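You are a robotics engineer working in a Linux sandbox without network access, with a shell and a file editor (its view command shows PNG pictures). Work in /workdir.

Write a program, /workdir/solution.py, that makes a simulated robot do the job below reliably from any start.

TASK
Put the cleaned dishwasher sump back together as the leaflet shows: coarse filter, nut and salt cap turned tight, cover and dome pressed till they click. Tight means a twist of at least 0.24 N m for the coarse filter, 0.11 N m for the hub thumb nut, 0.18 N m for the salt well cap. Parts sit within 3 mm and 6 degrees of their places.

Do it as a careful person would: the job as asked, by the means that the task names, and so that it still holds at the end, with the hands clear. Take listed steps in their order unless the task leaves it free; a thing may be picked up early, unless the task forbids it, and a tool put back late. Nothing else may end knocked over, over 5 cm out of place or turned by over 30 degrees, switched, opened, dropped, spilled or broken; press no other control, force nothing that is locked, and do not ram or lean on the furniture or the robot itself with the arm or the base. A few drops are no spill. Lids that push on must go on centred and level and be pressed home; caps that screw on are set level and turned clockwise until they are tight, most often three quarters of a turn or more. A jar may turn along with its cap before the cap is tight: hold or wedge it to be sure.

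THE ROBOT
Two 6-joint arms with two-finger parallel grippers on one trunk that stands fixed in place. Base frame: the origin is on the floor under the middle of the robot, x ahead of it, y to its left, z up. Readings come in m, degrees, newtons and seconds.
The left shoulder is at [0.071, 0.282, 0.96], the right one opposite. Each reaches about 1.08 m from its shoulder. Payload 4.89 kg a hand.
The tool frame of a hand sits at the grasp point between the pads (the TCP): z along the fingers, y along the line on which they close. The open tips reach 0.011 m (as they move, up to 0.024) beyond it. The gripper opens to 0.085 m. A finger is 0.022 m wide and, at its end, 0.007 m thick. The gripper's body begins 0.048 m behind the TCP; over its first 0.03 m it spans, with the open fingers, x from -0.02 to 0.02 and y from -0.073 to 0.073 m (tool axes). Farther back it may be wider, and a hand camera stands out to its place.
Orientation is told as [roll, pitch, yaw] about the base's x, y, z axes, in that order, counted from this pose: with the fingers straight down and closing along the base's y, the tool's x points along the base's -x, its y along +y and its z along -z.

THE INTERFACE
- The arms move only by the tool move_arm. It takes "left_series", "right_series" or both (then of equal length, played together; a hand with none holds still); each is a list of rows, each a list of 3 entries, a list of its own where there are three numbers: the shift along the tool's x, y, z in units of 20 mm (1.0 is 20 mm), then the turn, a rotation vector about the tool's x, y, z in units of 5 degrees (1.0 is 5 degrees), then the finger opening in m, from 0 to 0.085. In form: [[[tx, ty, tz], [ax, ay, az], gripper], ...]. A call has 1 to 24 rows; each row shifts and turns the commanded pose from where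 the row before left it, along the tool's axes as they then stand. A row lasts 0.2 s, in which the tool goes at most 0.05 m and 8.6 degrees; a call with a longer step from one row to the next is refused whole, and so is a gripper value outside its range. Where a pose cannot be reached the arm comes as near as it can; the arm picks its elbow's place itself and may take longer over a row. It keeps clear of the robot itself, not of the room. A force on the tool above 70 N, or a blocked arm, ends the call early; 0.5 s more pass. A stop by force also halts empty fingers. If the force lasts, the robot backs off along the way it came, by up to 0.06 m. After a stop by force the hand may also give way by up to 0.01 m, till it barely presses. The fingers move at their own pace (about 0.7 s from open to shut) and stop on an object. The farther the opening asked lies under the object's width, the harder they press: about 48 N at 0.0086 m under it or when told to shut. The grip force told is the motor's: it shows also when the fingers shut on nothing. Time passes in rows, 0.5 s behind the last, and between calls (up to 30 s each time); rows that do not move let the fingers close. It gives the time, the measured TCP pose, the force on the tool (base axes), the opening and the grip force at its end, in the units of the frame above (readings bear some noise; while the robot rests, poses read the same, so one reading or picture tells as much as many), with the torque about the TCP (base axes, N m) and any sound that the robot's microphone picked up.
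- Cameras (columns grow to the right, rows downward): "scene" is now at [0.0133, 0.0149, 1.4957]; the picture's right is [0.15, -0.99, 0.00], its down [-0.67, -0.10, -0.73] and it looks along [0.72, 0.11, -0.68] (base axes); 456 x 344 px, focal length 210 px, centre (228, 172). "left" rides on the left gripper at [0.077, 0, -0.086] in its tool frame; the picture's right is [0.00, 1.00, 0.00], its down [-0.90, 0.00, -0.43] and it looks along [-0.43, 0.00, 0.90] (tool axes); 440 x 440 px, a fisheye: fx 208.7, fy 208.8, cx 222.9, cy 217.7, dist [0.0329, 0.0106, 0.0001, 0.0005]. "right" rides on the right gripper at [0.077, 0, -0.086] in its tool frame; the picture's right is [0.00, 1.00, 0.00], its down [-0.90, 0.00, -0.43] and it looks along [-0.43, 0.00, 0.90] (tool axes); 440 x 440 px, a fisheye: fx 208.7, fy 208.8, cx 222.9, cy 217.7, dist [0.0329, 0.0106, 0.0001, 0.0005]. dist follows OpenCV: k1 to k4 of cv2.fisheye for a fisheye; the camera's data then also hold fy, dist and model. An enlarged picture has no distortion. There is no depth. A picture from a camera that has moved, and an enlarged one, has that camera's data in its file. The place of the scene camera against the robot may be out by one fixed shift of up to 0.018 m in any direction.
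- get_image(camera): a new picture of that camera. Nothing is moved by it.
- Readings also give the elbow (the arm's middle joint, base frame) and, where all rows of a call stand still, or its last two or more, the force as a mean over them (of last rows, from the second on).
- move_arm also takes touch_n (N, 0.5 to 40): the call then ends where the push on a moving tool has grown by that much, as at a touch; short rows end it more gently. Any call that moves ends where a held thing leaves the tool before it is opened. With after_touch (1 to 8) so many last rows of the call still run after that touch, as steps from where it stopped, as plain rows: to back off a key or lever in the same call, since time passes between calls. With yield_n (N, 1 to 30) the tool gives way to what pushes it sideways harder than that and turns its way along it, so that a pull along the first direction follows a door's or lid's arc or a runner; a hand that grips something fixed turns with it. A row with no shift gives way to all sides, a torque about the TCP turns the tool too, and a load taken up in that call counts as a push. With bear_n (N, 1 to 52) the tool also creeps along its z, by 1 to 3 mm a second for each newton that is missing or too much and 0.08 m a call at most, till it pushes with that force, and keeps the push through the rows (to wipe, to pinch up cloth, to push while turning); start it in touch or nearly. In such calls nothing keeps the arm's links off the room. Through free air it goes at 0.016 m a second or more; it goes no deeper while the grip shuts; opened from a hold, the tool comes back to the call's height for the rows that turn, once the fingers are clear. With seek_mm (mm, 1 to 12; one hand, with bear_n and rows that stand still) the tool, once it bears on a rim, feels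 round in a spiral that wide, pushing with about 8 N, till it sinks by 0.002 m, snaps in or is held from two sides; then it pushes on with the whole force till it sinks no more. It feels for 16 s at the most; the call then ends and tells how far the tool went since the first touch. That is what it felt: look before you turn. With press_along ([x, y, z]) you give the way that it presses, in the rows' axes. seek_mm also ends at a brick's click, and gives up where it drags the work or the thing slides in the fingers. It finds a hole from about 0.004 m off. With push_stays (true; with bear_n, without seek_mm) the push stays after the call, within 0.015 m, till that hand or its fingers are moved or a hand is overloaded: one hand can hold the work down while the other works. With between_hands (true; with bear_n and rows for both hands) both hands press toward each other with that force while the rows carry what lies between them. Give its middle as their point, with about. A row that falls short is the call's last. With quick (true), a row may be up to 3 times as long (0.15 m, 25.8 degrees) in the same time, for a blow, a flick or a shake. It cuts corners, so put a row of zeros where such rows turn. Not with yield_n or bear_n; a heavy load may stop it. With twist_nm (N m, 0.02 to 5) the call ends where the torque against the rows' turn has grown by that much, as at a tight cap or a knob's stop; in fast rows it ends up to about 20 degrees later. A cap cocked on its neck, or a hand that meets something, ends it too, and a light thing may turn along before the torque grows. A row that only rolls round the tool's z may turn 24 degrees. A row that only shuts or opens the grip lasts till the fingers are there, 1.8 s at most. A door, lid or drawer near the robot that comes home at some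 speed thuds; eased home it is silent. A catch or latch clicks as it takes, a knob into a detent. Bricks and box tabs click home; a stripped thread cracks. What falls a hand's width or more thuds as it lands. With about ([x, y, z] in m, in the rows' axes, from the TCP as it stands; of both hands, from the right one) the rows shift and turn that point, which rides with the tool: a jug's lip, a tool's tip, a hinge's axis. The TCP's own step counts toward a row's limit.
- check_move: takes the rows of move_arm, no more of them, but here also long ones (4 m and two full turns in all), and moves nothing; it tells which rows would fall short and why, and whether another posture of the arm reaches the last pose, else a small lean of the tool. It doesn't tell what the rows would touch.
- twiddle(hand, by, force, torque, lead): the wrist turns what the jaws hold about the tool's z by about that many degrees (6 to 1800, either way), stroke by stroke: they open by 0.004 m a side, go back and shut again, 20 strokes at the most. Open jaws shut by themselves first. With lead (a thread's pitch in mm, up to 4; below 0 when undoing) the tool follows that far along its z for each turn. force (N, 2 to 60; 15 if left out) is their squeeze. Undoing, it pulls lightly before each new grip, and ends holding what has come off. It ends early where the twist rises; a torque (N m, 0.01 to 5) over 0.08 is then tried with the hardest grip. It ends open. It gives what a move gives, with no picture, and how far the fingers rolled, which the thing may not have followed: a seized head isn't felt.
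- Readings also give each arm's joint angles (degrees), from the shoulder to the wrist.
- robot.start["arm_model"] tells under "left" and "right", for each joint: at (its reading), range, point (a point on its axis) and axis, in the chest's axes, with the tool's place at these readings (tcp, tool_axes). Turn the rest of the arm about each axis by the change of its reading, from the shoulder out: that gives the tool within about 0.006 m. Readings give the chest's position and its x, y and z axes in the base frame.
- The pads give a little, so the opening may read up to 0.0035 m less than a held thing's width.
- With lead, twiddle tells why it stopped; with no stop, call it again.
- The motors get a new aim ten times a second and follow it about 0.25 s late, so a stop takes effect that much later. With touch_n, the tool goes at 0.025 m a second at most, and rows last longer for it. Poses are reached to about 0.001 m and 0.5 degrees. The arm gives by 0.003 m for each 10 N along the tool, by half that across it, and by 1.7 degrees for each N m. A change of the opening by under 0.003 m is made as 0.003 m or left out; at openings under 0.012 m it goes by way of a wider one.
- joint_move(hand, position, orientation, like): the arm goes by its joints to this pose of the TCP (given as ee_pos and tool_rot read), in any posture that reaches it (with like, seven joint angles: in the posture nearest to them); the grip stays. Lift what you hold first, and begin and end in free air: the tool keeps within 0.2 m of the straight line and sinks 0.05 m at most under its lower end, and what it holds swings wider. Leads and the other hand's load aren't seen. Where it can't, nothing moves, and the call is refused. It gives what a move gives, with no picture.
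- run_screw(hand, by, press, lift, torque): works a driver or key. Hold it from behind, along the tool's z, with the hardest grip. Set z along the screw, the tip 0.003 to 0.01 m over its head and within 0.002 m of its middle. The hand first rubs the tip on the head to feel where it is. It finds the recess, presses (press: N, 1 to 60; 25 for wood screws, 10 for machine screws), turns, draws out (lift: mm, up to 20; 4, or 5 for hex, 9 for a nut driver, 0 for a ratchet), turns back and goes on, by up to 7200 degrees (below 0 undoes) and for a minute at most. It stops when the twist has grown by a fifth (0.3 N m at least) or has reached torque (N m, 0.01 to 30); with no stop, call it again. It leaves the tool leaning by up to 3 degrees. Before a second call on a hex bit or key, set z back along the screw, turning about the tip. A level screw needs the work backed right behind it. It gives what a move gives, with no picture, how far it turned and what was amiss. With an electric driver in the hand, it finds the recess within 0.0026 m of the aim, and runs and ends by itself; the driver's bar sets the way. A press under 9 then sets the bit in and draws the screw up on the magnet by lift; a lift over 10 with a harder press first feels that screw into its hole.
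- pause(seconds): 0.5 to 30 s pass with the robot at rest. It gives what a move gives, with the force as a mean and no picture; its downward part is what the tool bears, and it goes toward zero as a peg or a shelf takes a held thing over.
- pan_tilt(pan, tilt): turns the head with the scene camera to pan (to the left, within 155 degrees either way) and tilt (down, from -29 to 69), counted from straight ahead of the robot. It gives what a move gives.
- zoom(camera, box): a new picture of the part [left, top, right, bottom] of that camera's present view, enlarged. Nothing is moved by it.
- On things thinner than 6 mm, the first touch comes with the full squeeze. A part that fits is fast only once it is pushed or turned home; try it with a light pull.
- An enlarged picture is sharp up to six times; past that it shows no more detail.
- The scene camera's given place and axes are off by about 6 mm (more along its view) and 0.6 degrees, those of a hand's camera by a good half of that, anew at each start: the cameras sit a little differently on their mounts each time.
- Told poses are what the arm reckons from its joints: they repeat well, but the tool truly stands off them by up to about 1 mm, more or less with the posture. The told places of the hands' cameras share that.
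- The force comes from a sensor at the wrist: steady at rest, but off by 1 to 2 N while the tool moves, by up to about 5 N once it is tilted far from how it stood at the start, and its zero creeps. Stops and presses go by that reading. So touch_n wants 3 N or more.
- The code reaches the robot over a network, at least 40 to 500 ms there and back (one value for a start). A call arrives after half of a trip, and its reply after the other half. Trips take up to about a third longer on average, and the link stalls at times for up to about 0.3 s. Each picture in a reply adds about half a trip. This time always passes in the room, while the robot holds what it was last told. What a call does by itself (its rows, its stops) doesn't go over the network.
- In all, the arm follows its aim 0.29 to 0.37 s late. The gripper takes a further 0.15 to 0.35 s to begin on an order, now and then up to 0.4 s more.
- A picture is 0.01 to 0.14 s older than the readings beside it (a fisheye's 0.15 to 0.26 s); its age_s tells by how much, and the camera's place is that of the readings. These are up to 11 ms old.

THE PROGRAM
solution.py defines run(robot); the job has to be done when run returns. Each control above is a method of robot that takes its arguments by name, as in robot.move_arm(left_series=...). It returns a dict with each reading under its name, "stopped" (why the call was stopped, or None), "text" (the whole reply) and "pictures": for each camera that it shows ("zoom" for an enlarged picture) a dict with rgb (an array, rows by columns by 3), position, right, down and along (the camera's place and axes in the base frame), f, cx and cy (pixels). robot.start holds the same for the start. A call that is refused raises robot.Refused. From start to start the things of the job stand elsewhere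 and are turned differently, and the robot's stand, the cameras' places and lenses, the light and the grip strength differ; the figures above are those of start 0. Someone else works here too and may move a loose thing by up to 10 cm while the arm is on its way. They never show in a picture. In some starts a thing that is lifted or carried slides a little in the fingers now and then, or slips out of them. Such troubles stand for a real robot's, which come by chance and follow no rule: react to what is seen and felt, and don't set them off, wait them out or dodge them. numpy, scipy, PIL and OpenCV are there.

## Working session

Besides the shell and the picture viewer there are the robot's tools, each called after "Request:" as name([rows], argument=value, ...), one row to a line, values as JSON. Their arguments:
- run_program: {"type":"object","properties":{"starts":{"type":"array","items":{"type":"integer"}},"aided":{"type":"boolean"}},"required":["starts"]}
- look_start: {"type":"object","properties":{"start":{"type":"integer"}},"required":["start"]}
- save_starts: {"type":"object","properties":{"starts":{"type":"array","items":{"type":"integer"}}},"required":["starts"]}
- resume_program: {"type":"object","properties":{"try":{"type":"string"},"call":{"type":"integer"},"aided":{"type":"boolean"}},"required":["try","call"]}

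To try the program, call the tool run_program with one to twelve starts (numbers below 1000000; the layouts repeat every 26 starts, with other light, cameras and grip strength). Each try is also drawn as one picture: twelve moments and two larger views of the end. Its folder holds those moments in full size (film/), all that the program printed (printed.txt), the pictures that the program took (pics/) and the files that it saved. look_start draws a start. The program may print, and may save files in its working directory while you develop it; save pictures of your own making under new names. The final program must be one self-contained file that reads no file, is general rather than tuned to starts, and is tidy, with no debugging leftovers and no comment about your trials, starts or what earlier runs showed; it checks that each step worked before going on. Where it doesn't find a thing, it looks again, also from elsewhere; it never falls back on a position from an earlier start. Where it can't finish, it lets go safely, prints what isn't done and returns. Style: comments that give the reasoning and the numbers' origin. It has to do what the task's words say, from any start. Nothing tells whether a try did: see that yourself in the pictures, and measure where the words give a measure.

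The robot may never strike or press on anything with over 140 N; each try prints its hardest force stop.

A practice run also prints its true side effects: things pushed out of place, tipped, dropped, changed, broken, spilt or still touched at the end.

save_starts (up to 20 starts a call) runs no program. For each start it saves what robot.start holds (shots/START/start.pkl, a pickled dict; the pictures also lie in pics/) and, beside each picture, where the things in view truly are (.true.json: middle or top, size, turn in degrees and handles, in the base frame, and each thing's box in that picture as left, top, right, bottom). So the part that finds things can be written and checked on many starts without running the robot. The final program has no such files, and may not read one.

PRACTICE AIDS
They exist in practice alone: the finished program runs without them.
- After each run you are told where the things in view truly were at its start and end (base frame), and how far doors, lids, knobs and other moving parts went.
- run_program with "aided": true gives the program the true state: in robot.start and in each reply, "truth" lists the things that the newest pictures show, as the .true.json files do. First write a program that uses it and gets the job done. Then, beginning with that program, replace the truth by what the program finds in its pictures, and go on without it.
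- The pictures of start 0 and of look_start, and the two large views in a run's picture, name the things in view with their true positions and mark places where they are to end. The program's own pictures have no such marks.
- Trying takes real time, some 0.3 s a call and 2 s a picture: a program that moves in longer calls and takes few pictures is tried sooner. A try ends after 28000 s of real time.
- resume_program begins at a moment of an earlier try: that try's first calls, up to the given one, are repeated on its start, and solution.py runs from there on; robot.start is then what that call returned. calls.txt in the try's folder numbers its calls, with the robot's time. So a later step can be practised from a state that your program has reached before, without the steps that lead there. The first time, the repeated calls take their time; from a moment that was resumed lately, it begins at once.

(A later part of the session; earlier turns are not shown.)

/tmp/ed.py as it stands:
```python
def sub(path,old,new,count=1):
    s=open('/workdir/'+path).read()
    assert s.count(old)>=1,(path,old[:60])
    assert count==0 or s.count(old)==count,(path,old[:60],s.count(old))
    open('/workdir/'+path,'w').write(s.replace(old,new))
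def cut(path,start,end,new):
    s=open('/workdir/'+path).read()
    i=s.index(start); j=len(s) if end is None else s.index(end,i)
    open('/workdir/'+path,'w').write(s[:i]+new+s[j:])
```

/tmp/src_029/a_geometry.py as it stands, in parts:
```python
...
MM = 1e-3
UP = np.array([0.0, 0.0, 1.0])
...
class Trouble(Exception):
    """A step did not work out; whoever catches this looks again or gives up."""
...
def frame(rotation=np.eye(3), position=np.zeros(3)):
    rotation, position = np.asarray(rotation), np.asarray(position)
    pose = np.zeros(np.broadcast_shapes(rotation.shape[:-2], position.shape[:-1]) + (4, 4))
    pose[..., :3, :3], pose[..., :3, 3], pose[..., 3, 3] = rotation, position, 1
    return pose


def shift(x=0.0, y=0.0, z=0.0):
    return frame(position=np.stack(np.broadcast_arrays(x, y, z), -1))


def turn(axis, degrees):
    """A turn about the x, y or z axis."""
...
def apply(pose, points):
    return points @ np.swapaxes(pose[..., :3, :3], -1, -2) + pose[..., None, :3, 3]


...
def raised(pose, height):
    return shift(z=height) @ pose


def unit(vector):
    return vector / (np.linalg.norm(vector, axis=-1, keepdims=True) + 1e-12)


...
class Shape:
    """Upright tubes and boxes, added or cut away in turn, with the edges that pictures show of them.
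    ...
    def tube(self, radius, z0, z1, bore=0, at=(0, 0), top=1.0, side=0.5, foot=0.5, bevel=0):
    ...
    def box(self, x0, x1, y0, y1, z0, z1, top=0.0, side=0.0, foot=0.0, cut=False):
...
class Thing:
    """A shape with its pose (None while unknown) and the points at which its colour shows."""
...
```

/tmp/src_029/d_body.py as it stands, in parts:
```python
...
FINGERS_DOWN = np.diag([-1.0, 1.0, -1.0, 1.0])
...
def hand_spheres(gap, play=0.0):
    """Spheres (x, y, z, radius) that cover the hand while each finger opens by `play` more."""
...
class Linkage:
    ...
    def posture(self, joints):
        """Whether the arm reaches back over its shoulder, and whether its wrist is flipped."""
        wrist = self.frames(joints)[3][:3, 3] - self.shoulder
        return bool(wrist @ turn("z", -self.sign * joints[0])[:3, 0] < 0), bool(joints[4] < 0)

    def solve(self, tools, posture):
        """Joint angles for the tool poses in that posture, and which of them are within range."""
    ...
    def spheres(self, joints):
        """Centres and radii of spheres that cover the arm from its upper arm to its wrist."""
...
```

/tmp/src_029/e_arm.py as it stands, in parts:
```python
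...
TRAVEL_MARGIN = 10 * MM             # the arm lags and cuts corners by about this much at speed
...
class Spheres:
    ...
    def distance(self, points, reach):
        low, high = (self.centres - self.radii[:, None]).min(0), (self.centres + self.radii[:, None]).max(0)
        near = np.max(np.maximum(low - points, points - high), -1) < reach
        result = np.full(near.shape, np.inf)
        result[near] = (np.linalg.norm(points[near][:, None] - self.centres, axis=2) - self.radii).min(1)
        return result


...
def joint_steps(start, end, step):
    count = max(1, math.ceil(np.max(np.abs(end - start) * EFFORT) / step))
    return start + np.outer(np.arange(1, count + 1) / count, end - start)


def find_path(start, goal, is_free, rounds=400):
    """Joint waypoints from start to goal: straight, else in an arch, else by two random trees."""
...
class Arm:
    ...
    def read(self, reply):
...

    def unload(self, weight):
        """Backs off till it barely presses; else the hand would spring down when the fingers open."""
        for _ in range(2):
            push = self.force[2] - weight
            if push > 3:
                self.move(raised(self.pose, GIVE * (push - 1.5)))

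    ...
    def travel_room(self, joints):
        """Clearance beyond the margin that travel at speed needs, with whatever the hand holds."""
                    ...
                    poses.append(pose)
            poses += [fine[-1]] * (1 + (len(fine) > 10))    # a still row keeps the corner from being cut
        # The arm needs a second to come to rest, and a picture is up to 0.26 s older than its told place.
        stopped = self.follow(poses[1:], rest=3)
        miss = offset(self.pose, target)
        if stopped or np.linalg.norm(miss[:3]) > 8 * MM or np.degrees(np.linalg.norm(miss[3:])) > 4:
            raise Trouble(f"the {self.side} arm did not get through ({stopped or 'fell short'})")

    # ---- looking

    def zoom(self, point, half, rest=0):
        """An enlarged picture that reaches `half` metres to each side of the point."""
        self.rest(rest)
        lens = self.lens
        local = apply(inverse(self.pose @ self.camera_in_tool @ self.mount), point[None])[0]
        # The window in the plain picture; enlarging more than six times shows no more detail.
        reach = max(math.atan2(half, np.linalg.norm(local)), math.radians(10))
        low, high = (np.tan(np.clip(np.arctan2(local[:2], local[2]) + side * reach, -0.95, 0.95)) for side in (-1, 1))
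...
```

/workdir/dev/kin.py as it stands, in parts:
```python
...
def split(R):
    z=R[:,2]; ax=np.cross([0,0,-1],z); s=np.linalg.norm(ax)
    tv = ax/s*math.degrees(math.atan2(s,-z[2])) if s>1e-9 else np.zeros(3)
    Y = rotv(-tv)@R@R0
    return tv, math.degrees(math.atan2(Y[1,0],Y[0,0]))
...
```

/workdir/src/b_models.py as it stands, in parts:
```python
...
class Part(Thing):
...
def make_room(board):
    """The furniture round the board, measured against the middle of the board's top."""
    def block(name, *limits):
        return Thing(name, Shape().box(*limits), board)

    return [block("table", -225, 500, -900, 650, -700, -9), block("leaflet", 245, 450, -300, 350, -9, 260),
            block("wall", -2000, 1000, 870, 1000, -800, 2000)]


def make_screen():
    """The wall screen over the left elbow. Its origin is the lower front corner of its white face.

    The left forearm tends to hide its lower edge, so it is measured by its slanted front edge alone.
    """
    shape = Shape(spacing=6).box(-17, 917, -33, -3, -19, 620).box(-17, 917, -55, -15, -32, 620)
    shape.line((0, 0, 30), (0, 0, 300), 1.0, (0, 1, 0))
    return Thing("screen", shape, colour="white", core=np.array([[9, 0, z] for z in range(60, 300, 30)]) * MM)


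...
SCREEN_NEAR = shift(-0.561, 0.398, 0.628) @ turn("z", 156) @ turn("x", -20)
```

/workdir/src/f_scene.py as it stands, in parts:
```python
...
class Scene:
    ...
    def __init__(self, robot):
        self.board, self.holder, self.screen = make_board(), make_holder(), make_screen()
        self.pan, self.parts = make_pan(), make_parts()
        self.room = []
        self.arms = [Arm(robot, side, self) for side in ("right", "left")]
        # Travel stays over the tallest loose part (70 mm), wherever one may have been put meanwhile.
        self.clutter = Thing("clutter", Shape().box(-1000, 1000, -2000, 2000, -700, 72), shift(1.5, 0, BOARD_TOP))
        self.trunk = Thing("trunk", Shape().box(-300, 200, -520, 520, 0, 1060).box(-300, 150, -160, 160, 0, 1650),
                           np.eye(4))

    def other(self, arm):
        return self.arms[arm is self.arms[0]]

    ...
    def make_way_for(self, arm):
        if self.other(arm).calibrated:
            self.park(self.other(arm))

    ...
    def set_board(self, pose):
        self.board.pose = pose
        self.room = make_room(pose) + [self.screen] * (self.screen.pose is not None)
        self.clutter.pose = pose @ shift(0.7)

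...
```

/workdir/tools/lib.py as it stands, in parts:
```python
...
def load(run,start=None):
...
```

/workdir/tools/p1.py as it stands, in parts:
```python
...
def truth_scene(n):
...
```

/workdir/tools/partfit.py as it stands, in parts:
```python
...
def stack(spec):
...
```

```bash
cd /workdir; ls runs/029_start29/film | head -20; cat dev/t_room.py; cat dev/base.py | head -60; ls runs | head -60 | tr '\n' ' '
```

```text
00_0s.png
01_66s.png
02_106s.png
03_202s.png
04_298s.png
05_473s.png
06_685s.png
07_1017s.png
08_1194s.png
09_1476s.png
10_1728s.png
11_2041s.png
def run(robot):
    sc=Scene(Spy(robot)); P=[]
    try:
        TAG[0]='first'; sc.find_board_and_pan(); arm=sc.arms[0]
        TAG[0]='cal'; sc.calibrate(arm,6); say(arm.side,offset(np.eye(4),arm.mount)*1e3,arm.cast,'pan',pp(sc.pan.pose))
        corner=sc.room[3].pose[:3,3]
        TAG[0]='room'
        for eye in ([0.62,0.05,1.15],[0.75,0.1,1.35],[0.45,-0.05,1.4],[0.4,0.05,1.1],[0.8,0.3,1.25]):
            z=unit(corner+[-0.03,0,0.03]-np.array(eye)); x=unit(np.cross(z,UP)); base=frame(np.stack([x,np.cross(z,x),z],1),eye)
            tools=combine(base,turn('y',np.array([0,-20,20,-35,35])),turn('x',np.array([-15,-30,0,-45])),turn('z',np.arange(0,360,20)),inverse(arm.camera_in_tool))
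            q,ok=arm.linkage.solve(tools,arm.posture); ok&=arm.travel_room(q)>=0
            done=False
            for i in np.flatnonzero(ok)[:6]:
                way=find_path(arm.joints,q[i],lambda j:(arm.travel_room(j)>=0)&(np.abs(np.abs(j[:,4])-90)<70),60)
                if way is None: continue
                poses=[]
                for a,b in zip([arm.joints]+way,way): poses+=list(arm.linkage.tool(joint_steps(a,b,4)))
                if arm.follow(poses,rest=4): continue
                arm.zoom(corner,0.1); arm.zoom(corner+[-0.1,0.05,0.1],0.45); done=True; break
            say(eye,done,ok.sum())
        for pan,t in ((65,10),(110,10),(-70,30),(-120,20)):
            try:
                robot.pan_tilt(pan=pan,tilt=t); P.append(robot.get_image(camera='scene')['pictures']['scene'])
            except Exception as e: say(e)
        pickle.dump(P,open('head.pkl','wb'))
    except Exception: say(traceback.format_exc())
    finally: dump(sc)
import math, time
import numpy as np
import cv2
from scipy.spatial.transform import Rotation as Rot
np.set_printoptions(precision=4, suppress=True, linewidth=160)
R0 = np.diag([-1.0, 1.0, -1.0])
def rpy2R(a): return Rot.from_euler('xyz', a, degrees=True).as_matrix() @ R0
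def R2rpy(R): return Rot.from_matrix(R @ R0).as_euler('xyz', degrees=True)
def rotv(v): return Rot.from_rotvec(np.radians(v)).as_matrix()
def Rz(a): return rotv([0,0,a])
class Arm:
    def __init__(s, robot, side):
        s.robot, s.side = robot, side
        s.update(robot.start); s.grip = min(0.085, s.gap)
    def update(s, r):
        k = s.side
        s.r = r
        s.p = np.array(r[k+'_ee_pos']); s.R = rpy2R(r[k+'_tool_rot'])
        s.gap = r[k+'_finger_gap']; s.F = np.array(r[k+'_contact_force']); s.M=np.array(r[k+'_ft_torque']); s.gf=r[k+'_finger_force']
    def rows(s, p, R, step=0.045, turn=8.0, grip=None, start=None):
        p0, Ra = start or (s.p, s.R)
        g = s.grip if grip is None else grip
        rv = Rot.from_matrix(Ra.T @ R).as_rotvec()
        n = max(1, int(math.ceil(max(np.linalg.norm(p-p0)/step, np.degrees(np.linalg.norm(rv))/turn))))
        out=[]
        for i in range(n):
            Ri = Ra @ Rot.from_rotvec(rv*i/n).as_matrix()
            out.append([(Ri.T @ (p-p0)/n/0.02).tolist(), (np.degrees(rv)/n/5).tolist(), g])
        return out
    def play(s, rows, **kw):
        for i in range(0, len(rows), 24):
            r = s.robot.move_arm(**{s.side+'_series': rows[i:i+24]}, **kw)
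            s.update(r); s.grip = rows[min(i+23,len(rows)-1)][2]
            if r['stopped']: print('STOP', r['stopped'][:70]); break
        return r
    def go(s, p=None, R=None, step=0.045, turn=8.0, grip=None, **kw):
        p = s.p if p is None else np.array(p,float); R = s.R if R is None else R
        return s.play(s.rows(p,R,step,turn,grip), **kw)
    def hold(s, n=2, grip=None, **kw):
        return s.play([[[0,0,0],[0,0,0], s.grip if grip is None else grip]]*n, **kw)
    def zoom(s, box): return s.robot.zoom(camera=s.side, box=[int(b) for b in box])['pictures']['zoom']
    def st(s, tag=''): print(tag,(s.p*1e3).round(1),R2rpy(s.R).round(1),s.gap,s.gf,'F',s.F,'Mz',s.M[2])
CAM_P = np.array([0.077,0,-0.086])
CAM_R = np.array([[0,1,0],[-0.9026,0,-0.4305],[-0.4305,0,0.9026]]).T
def project(pic, P):
    d = np.atleast_2d(P) - pic['position']
    x, y, z = d@pic['right'], d@pic['down'], d@pic['along']
    if pic.get('model') == 'fisheye':
        r = np.hypot(x,y)+1e-12; t = np.arctan2(r,z); k=pic['dist']
        td = t*(1+k[0]*t**2+k[1]*t**4+k[2]*t**6+k[3]*t**8)
        return np.stack([pic['cx']+pic['f']*td*x/r, pic['cy']+pic['fy']*td*y/r],-1)
    return np.stack([pic['cx']+pic['f']*x/z, pic['cy']+pic.get('fy',pic['f'])*y/z],-1)
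def T(robot,name,r=None):
    for t in (r or robot.start)['truth']:
        if t['name']==name: return t
002_start1 003_start0 004_start3 005_start3 006_start3 007_start3 008_start2 008_start6 008_start9 009_start4 010_start4 011_start4 012_start4 013_start4 014_start4 015_start26 015_start27 015_start31 015_start36 015_start37 015_start38 016_start38 017_start38 018_start31 018_start38 019_start2 019_start5 019_start6 020_start27 020_start38 021_start27 021_start30 022_start4 023_start4 024_start0 024_start3 024_start4 025_start0 025_start4 025_start5 025_start7 025_start8 025_start9 027_start0 027_start1 027_start10 027_start11 027_start12 027_start3 027_start4 027_start7 028_start1 028_start10 028_start3 028_start4 029_start26 029_start27 029_start29 029_start30 029_start31 
```

```bash
cd /workdir; ls runs/*/head.pkl; ls runs/019_start6 runs/019_start6/film | tr '\n' ' '; python - <<'E'
import cv2,glob,numpy as np
a=cv2.imread(sorted(glob.glob('/workdir/runs/019_start6/film/*.png'))[0]); b=cv2.imread(sorted(glob.glob('/workdir/runs/019_start2/film/*.png'))[0]); print(a.shape)
s=550/a.shape[1]
T=[cv2.resize(x,None,fx=s,fy=s) for x in (a,b)]
cv2.imwrite('/workdir/view/a.png',np.hstack(T))
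E
```

```text
runs/017_start38/head.pkl
runs/019_start6: calls.txt film film.png log.pkl moves.txt pics printed.txt solution.py trace.txt  runs/019_start6/film: 00_0s.png 01_10s.png 02_10s.png 03_19s.png 04_25s.png 05_33s.png 06_33s.png 07_39s.png 08_45s.png 09_53s.png 10_53s.png 11_57s.png (400, 640, 3)
```

View /workdir/view/a.png

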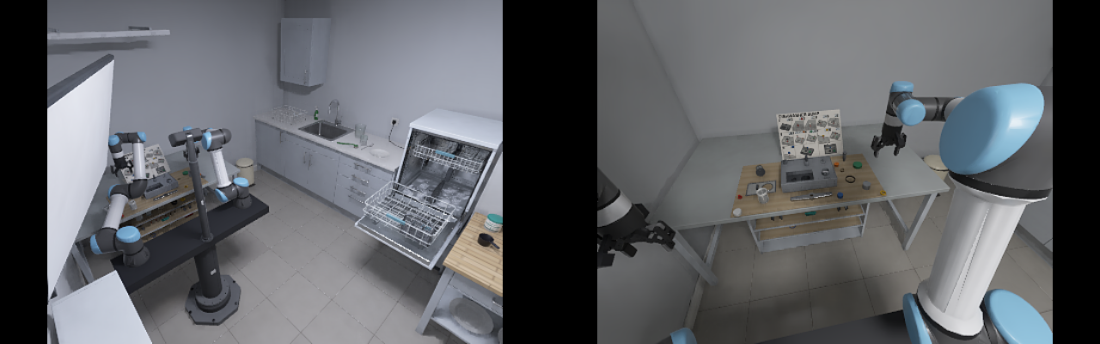

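```bash
cd /workdir; python - <<'E'
import cv2,glob,numpy as np,pickle
P=pickle.load(open('/workdir/runs/017_start38/head.pkl','rb'))
T=[cv2.resize(p['rgb'][:,:,::-1],None,fx=1.2,fy=1.2) for p in P[:2]]
for p in P[:2]: print({k:np.round(v,3) for k,v in p.items() if k in('position','right','down','along','f','cx','cy')})
a=cv2.imread(sorted(glob.glob('/workdir/runs/019_start6/film/*.png'))[0])[:,50:590]
a=cv2.resize(a,(T[0].shape[1],T[0].shape[0]))
fs=[f for r in ('019_start2','029_start29','029_start34','029_start30','029_start33') for f in sorted(glob.glob(f'/workdir/runs/{r}/film/*.png'))[:1]]
b=cv2.resize(cv2.imread(fs[2])[:,50:590],(T[0].shape[1],T[0].shape[0]))
cv2.imwrite('/workdir/view/a.png',np.vstack([np.hstack(T),np.hstack([a,b])]))
E
```

```text
{'position': array([-0.037,  0.106,  1.56 ]), 'right': array([ 0.906, -0.423,  0.   ]), 'down': array([-0.074, -0.159, -0.985]), 'along': array([ 0.416,  0.892, -0.175]), 'f': np.float64(223.5), 'cx': np.float64(228.0), 'cy': np.float64(172.0)}
{'position': array([-0.126,  0.11 ,  1.56 ]), 'right': array([0.94, 0.34, 0.  ]), 'down': array([ 0.06 , -0.165, -0.985]), 'along': array([-0.335,  0.926, -0.175]), 'f': np.float64(223.5), 'cx': np.float64(228.0), 'cy': np.float64(172.0)}
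```

View /workdir/view/a.png

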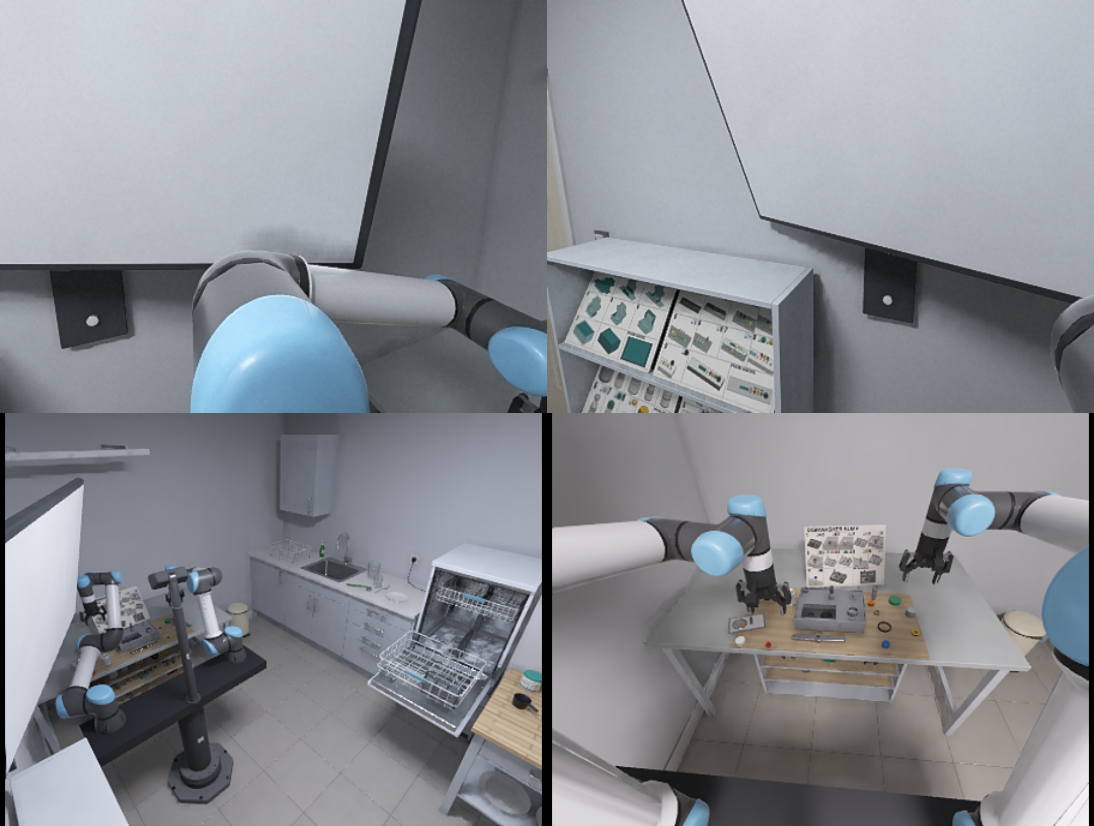

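```bash
cd /workdir; cat > /tmp/e.py <<'E'
exec(open('/workdir/tools/ed.py').read())
sub('src/b_models.py','''            block("wall", -2000, 1000, 870, 1000, -800, 2000)]''','''            block("wall", -2000, 1000, 850, 1000, -800, 2000), block("rack", -2000, -1230, 600, 900, -800, 480)]''')
sub('src/f_scene.py','''        self.trunk = Thing("trunk", Shape().box(-300, 200, -520, 520, 0, 1060).box(-300, 150, -160, 160, 0, 1650),
                           np.eye(4))
''','''        # The plate with both shoulders, the mast and the head.
        self.trunk = Thing("trunk", Shape().box(-200, 200, -520, 520, 0, 1040).box(-140, -30, -60, 60, 0, 1650)
                           .box(-200, 80, -130, 130, 1420, 1650), np.eye(4))
''')
sub('src/e_arm.py','''    def unload(self, weight):''','''    def above(self, tool, height):
        """The tool raised. An arm that reaches back over its shoulder is nearly straight, so it rises in an arc."""
        outward = unit((tool[..., :3, 3] - self.linkage.shoulder) * [1, 1, 0])
        return frame(position=height * (UP - 0.13 * self.posture[0] * outward)) @ tool

    def unload(self, weight):''')
sub('src/e_arm.py','''    # ---- looking
''','''    def swing(self, goal):
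        """Changes the arm's posture. Straight rows cannot pass from one to another, so it goes by its joints."""
        hand = hand_spheres(self.gap)
        hand = hand[hand[:, 3] > 9 * MM]

        def is_free(joints):
            links, thickness = self.linkage.spheres(joints)
            # The first 17 spheres are the upper arm and the forearm, the last two the wrist.
            ends = np.concatenate([apply(self.linkage.tool(joints), hand[:, :3]), links[:, -2:]], 1)
            apart = np.linalg.norm(ends[:, :, None] - links[:, None, :17], axis=3) - thickness[:17]
            own = (apart.min(2) - np.r_[hand[:, 3], thickness[-2:]]).min(1)
            trunk = (self.scene.trunk.distance(links[:, 3:], 0.1) - thickness[3:]).min(1)
            return (np.minimum(own, trunk) > 2 * TRAVEL_MARGIN) & (self.travel_room(joints) >= 0.8 * TRAVEL_MARGIN)

        self.scene.make_way_for(self)
        way = find_path(self.joints, goal, is_free, rounds=3000)
        if way is None:
            raise Trouble(f"the {self.side} arm has no room to swing round")
        for joints in np.concatenate([joint_steps(a, b, 24) for a, b in zip([self.joints] + way, way)]):
            tool = self.linkage.tool(joints) @ FINGERS_DOWN
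            reply = self.ask("joint_move", hand=self.side, position=tool[:3, 3].tolist(), like=np.insert(joints, 2, 0).tolist(),
                             orientation=Rotation.from_matrix(tool[:3, :3]).as_euler("xyz", degrees=True).tolist())
            self.read(reply)
            self.parked = False
            if reply["stopped"] or np.abs(self.joints - joints)[:3].max() > 5:
                raise Trouble(f"the {self.side} arm does not swing round")

    # ---- looking
''')
E
python /tmp/e.py; cat > tools/p4.py <<'E'
src=open('/workdir/tools/p1.py').read().split("if __name__")[0]; exec(src)
for n,stand in ((6,None),(2,None),(2,None),(2,(.82,-.07)),(2,(.87,-.12)),(2,(.87,-.02))):
    sc=truth_scene(n); left=sc.arms[1]; left.calibrated=False
    if stand: b=shift(*stand,.749); sc.screen.pose=b@SCREEN_NEAR; sc.set_board(b)
    sc.make_way_for=lambda a:None
    r=sc.arms[0]; r.pose=shift(.6,-.62,1.02)@FINGERS_DOWN; r.joints=r.linkage.solve(r.pose,r.posture)[0]
    W=[]
    def ask(c,**k):
        W.append(k['like']); left.joints=np.delete(k['like'],2); return {'stopped':None}
    left.ask=ask; left.read=lambda r:None
    print(n,stand,left.joints,left.travel_room(left.joints[None]))
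    t=time.time()
    try: left.swing(np.array([-155,-78,45,147,-90,left.joints[5]]))
    except Trouble as e: print(e)
    print(f'{time.time()-t:.0f}s',len(W)); 
    if len(sys.argv)>1: print(np.round(np.delete(np.array(W),2,1)[::2]).astype(int).tolist() if W else '')
E
timeout 560 python tools/p4.py v
```

```text
6 None [-148.5  -78.2   42.   -36.2   90.  -148.6] [0.01]
0s 8
[[-149, -78, 42, -13, 68, -149], [-151, -78, 43, 32, 22, -149], [-153, -78, 44, 78, -22, -149], [-154, -78, 45, 124, -68, -149]]
2 None [-21.  -29.7 130.9 101.2  90.  -21. ] [0.01]
the left arm has no room to swing round
53s 0

2 None [-21.  -29.7 130.9 101.2  90.  -21. ] [0.01]
the left arm has no room to swing round
48s 0

2 (0.82, -0.07) [-21.  -29.7 130.9 101.2  90.  -21. ] [0.01]
the left arm has no room to swing round
54s 0

2 (0.87, -0.12) [-21.  -29.7 130.9 101.2  90.  -21. ] [0.01]
the left arm has no room to swing round
57s 0

2 (0.87, -0.02) [-21.  -29.7 130.9 101.2  90.  -21. ] [0.01]
the left arm has no room to swing round
47s 0
```

```bash
cd /workdir; cat > tools/p5.py <<'E'
src=open('/workdir/tools/p1.py').read().split("if __name__")[0]; exec(src)
from scipy import ndimage
sc=truth_scene(2); a=sc.arms[1]; a.calibrated=False; a.gap=a.opening=0.0
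r=sc.arms[0]; r.pose=shift(.6,-.62,1.02)@FINGERS_DOWN; r.joints=r.linkage.solve(r.pose,r.posture)[0]
hand=hand_spheres(a.gap); hand=hand[hand[:,3]>9*MM]
def parts(j):
    links,th=a.linkage.spheres(j); H=apply(a.linkage.tool(j),hand[:,:3])
    ends=np.concatenate([H,links[:,-2:]],1)
    own=((np.linalg.norm(ends[:,:,None]-links[:,None,:17],axis=3)-th[:17]).min(2)-np.r_[hand[:,3],th[-2:]]).min(1)
    tr=np.minimum((sc.trunk.distance(links[:,3:],0.2)-th[3:]).min(1),(sc.trunk.distance(H,0.2)-hand[:,3]).min(1))
    ro=np.min([np.minimum((t.distance(links,0.2)-th).min(1),(t.distance(H,0.2)-hand[:,3]).min(1)) for t in sc.room+[sc.clutter]],0)
    return np.stack([own,tr,ro],1)
if __name__=='__main__':
  A=[np.arange(-160,-15,10),np.arange(-90,-20,6),np.arange(40,161,10),np.arange(-60,271,15)]
  for j5 in (90,45,0):
    J=np.stack(np.meshgrid(*A,indexing='ij'),-1).reshape(-1,4); J=np.c_[J,np.full(len(J),j5),np.full(len(J),-21)].astype(float)
    C=np.concatenate([parts(c).min(1) for c in np.array_split(J,40)]).reshape([len(x) for x in A])
    idx=lambda q:tuple(np.abs(x-v).argmin() for x,v in zip(A,q))
    s,g=idx([-21,-30,131,105]),idx([-150,-78,40,105])
    for th in (0.05,0.04,0.03,0.02,0.01,0,-0.01,-0.02,-0.04):
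        lab,_=ndimage.label(C>th)
        if lab[s] and lab[s]==lab[g]: break
    print(j5,'bottleneck',th,C[s],C[g])
    import heapq
    D={s:0}; P={}; Q=[(0,s)]
    while Q:
        d,u=heapq.heappop(Q)
        if u==g: break
        for k in range(4):
            for e in (1,-1):
                v=tuple(x+e*(i==k) for i,x in enumerate(u))
                if 0<=v[k]<len(A[k]) and C[v]>th:
                    w=d+1+20*max(0,0.06-C[v])/0.06
                    if w<D.get(v,1e9): D[v]=w; P[v]=u; heapq.heappush(Q,(w,v))
    u=g; W=[]
    while u in P: W.append([int(x[i]) for x,i in zip(A,u)]+[round(C[u]*1e3)]); u=P[u]
    print(W[::-1][::2])
E
timeout 560 python tools/p5.py
```

```text
90 bottleneck -0.01 0.025602749076102868 0.10114685787413673
[[-20, -30, 140, 105, 30], [-20, -30, 140, 135, 51], [-40, -30, 140, 135, 40], [-60, -30, 140, 135, 37], [-70, -36, 140, 135, 60], [-80, -36, 150, 135, 38], [-90, -42, 150, 135, 51], [-100, -48, 150, 135, 49], [-100, -60, 150, 135, 52], [-120, -60, 150, 135, 55], [-140, -60, 150, 135, 61], [-150, -66, 150, 135, 59], [-160, -72, 150, 135, 58], [-160, -72, 150, 165, 54], [-160, -84, 150, 165, 32], [-160, -84, 140, 180, 0], [-160, -84, 130, 195, 20], [-160, -90, 130, 210, 24], [-160, -90, 120, 225, 11], [-140, -90, 120, 225, 2], [-120, -90, 120, 225, -4], [-120, -90, 100, 225, 9], [-130, -90, 90, 225, 55], [-140, -90, 90, 210, 63], [-150, -90, 80, 210, 63], [-150, -90, 60, 210, 63], [-150, -90, 40, 210, 63], [-150, -90, 40, 180, 77], [-150, -90, 40, 150, 89], [-150, -90, 40, 120, 94], [-150, -84, 40, 105, 101]]
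45 bottleneck -0.01 0.025602749076102868 0.0912798994127068
[[-20, -30, 140, 105, 60], [-40, -30, 140, 105, 40], [-60, -30, 140, 105, 37], [-70, -36, 140, 105, 60], [-90, -36, 140, 105, 63], [-90, -36, 140, 75, 63], [-100, -42, 140, 75, 60], [-110, -48, 140, 75, 61], [-120, -54, 140, 75, 66], [-130, -54, 140, 60, 69], [-140, -60, 140, 60, 63], [-150, -66, 140, 60, 61], [-150, -78, 140, 60, 69], [-160, -84, 140, 60, 61], [-160, -90, 140, 45, 65], [-160, -90, 130, 30, 46], [-160, -90, 130, 0, 46], [-150, -90, 130, -15, 38], [-130, -90, 130, -15, 17], [-130, -90, 110, -15, 10], [-130, -90, 90, -15, 40], [-140, -90, 80, -15, 67], [-150, -90, 70, -15, 67], [-150, -90, 50, -15, 67], [-150, -90, 40, 0, 73], [-150, -90, 40, 30, 85], [-150, -90, 40, 60, 91], [-150, -90, 40, 90, 93], [-150, -84, 40, 105, 91]]
0 bottleneck 0 0.025602749076102868 0.08770417334313639
[[-20, -30, 140, 105, 60], [-40, -30, 140, 105, 40], [-60, -30, 140, 105, 37], [-70, -36, 140, 105, 60], [-90, -36, 140, 105, 63], [-90, -42, 140, 120, 55], [-100, -48, 140, 120, 72], [-110, -54, 140, 120, 66], [-110, -60, 150, 120, 68], [-120, -60, 150, 135, 60], [-120, -60, 150, 165, 54], [-130, -60, 150, 180, 49], [-140, -60, 150, 195, 51], [-150, -66, 150, 195, 52], [-150, -72, 150, 210, 52], [-150, -78, 140, 210, 31], [-150, -90, 140, 210, 52], [-140, -90, 130, 210, 26], [-130, -90, 130, 195, 7], [-130, -90, 120, 180, 7], [-130, -90, 110, 165, 6], [-130, -90, 90, 165, 71], [-150, -90, 90, 165, 71], [-150, -90, 70, 165, 71], [-150, -90, 50, 165, 71], [-150, -90, 40, 150, 77], [-150, -90, 40, 120, 85], [-150, -84, 40, 105, 88]]
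```

```bash
cd /workdir; cat > /tmp/e.py <<'E'
exec(open('/workdir/tools/ed.py').read())
cut('src/f_scene.py','''        # The plate with both shoulders''','''    def other(self''','''        self.trunk = make_trunk()

''')
sub('src/b_models.py','''def make_screen():''','''def make_trunk():
    """The robot's plate, mast and head, and the room in which its shoulders turn."""
    shape = Shape(spacing=100).box(-200, 250, -600, 600, 0, 830).box(-140, -30, -60, 60, 0, 1650)
    shape.box(-200, 80, -130, 130, 1420, 1650).tube(200, 0, 1030, at=(60, 420)).tube(200, 0, 1030, at=(60, -420))
    return Thing("trunk", shape, np.eye(4))


def make_screen():''')
E
python /tmp/e.py; sed -i 's/A=\[np.arange(-160,-15,10),np.arange(-90,-20,6)/A=[np.arange(-160,-15,10),np.arange(-90,-20,6)/; s/for j5 in (90,45,0)/for j5 in (90,45,20,-20)/; s/print(W\[::-1\]\[::2\])/print(W[::-1][::3])/' tools/p5.py; timeout 560 python tools/p5.py
```

```text
90 bottleneck 0.01 0.025602749076102868 0.10114685787413673
[[-30, -30, 130, 105, 25], [-30, -30, 140, 135, 47], [-60, -30, 140, 135, 37], [-80, -36, 140, 135, 35], [-90, -42, 140, 120, 43], [-100, -54, 140, 120, 59], [-110, -60, 140, 105, 49], [-110, -72, 140, 90, 26], [-110, -90, 140, 90, 11], [-90, -90, 130, 90, 16], [-90, -90, 110, 75, 23], [-100, -90, 90, 75, 31], [-110, -90, 70, 75, 70], [-140, -90, 70, 75, 74], [-150, -90, 50, 75, 94], [-150, -90, 40, 105, 94]]
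45 bottleneck 0.02 0.025602749076102868 0.0912798994127068
[[-20, -30, 140, 105, 60], [-50, -30, 140, 105, 37], [-70, -36, 140, 105, 60], [-90, -42, 140, 105, 55], [-100, -48, 140, 90, 61], [-100, -66, 140, 90, 50], [-100, -78, 140, 75, 44], [-100, -90, 140, 60, 30], [-90, -90, 130, 45, 27], [-100, -90, 130, 15, 43], [-100, -90, 120, -15, 67], [-110, -90, 100, -15, 67], [-120, -90, 80, -15, 67], [-150, -90, 80, -15, 67], [-150, -90, 50, -15, 67], [-150, -90, 40, 15, 79], [-150, -90, 40, 60, 91], [-150, -90, 40, 105, 91]]
20 bottleneck 0.02 0.025602749076102868 0.08822309657495013
[[-20, -30, 140, 105, 60], [-50, -30, 140, 105, 37], [-70, -36, 140, 105, 60], [-90, -36, 140, 90, 63], [-100, -42, 140, 75, 74], [-100, -60, 140, 75, 61], [-100, -72, 140, 60, 63], [-100, -78, 140, 30, 64], [-100, -84, 130, 15, 58], [-100, -90, 120, 0, 68], [-110, -90, 110, -15, 61], [-120, -90, 90, -15, 61], [-140, -90, 80, -15, 61], [-150, -90, 60, -15, 61], [-150, -90, 40, 0, 68], [-150, -90, 40, 45, 84], [-150, -90, 40, 90, 89], [-150, -78, 40, 105, 88]]
-20 bottleneck 0.02 0.025602749076102868 0.08899870264963082
[[-20, -30, 140, 105, 60], [-50, -30, 140, 105, 37], [-70, -36, 140, 105, 60], [-90, -36, 140, 120, 63], [-100, -42, 140, 135, 78], [-100, -54, 150, 135, 70], [-100, -54, 150, 180, 55], [-100, -60, 150, 210, 40], [-100, -78, 150, 210, 40], [-100, -84, 140, 195, 60], [-100, -90, 120, 195, 61], [-110, -90, 120, 165, 65], [-120, -90, 100, 165, 72], [-140, -90, 90, 165, 74], [-150, -90, 70, 165, 74], [-150, -90, 40, 165, 74], [-150, -90, 40, 120, 87], [-150, -78, 40, 105, 89]]
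```

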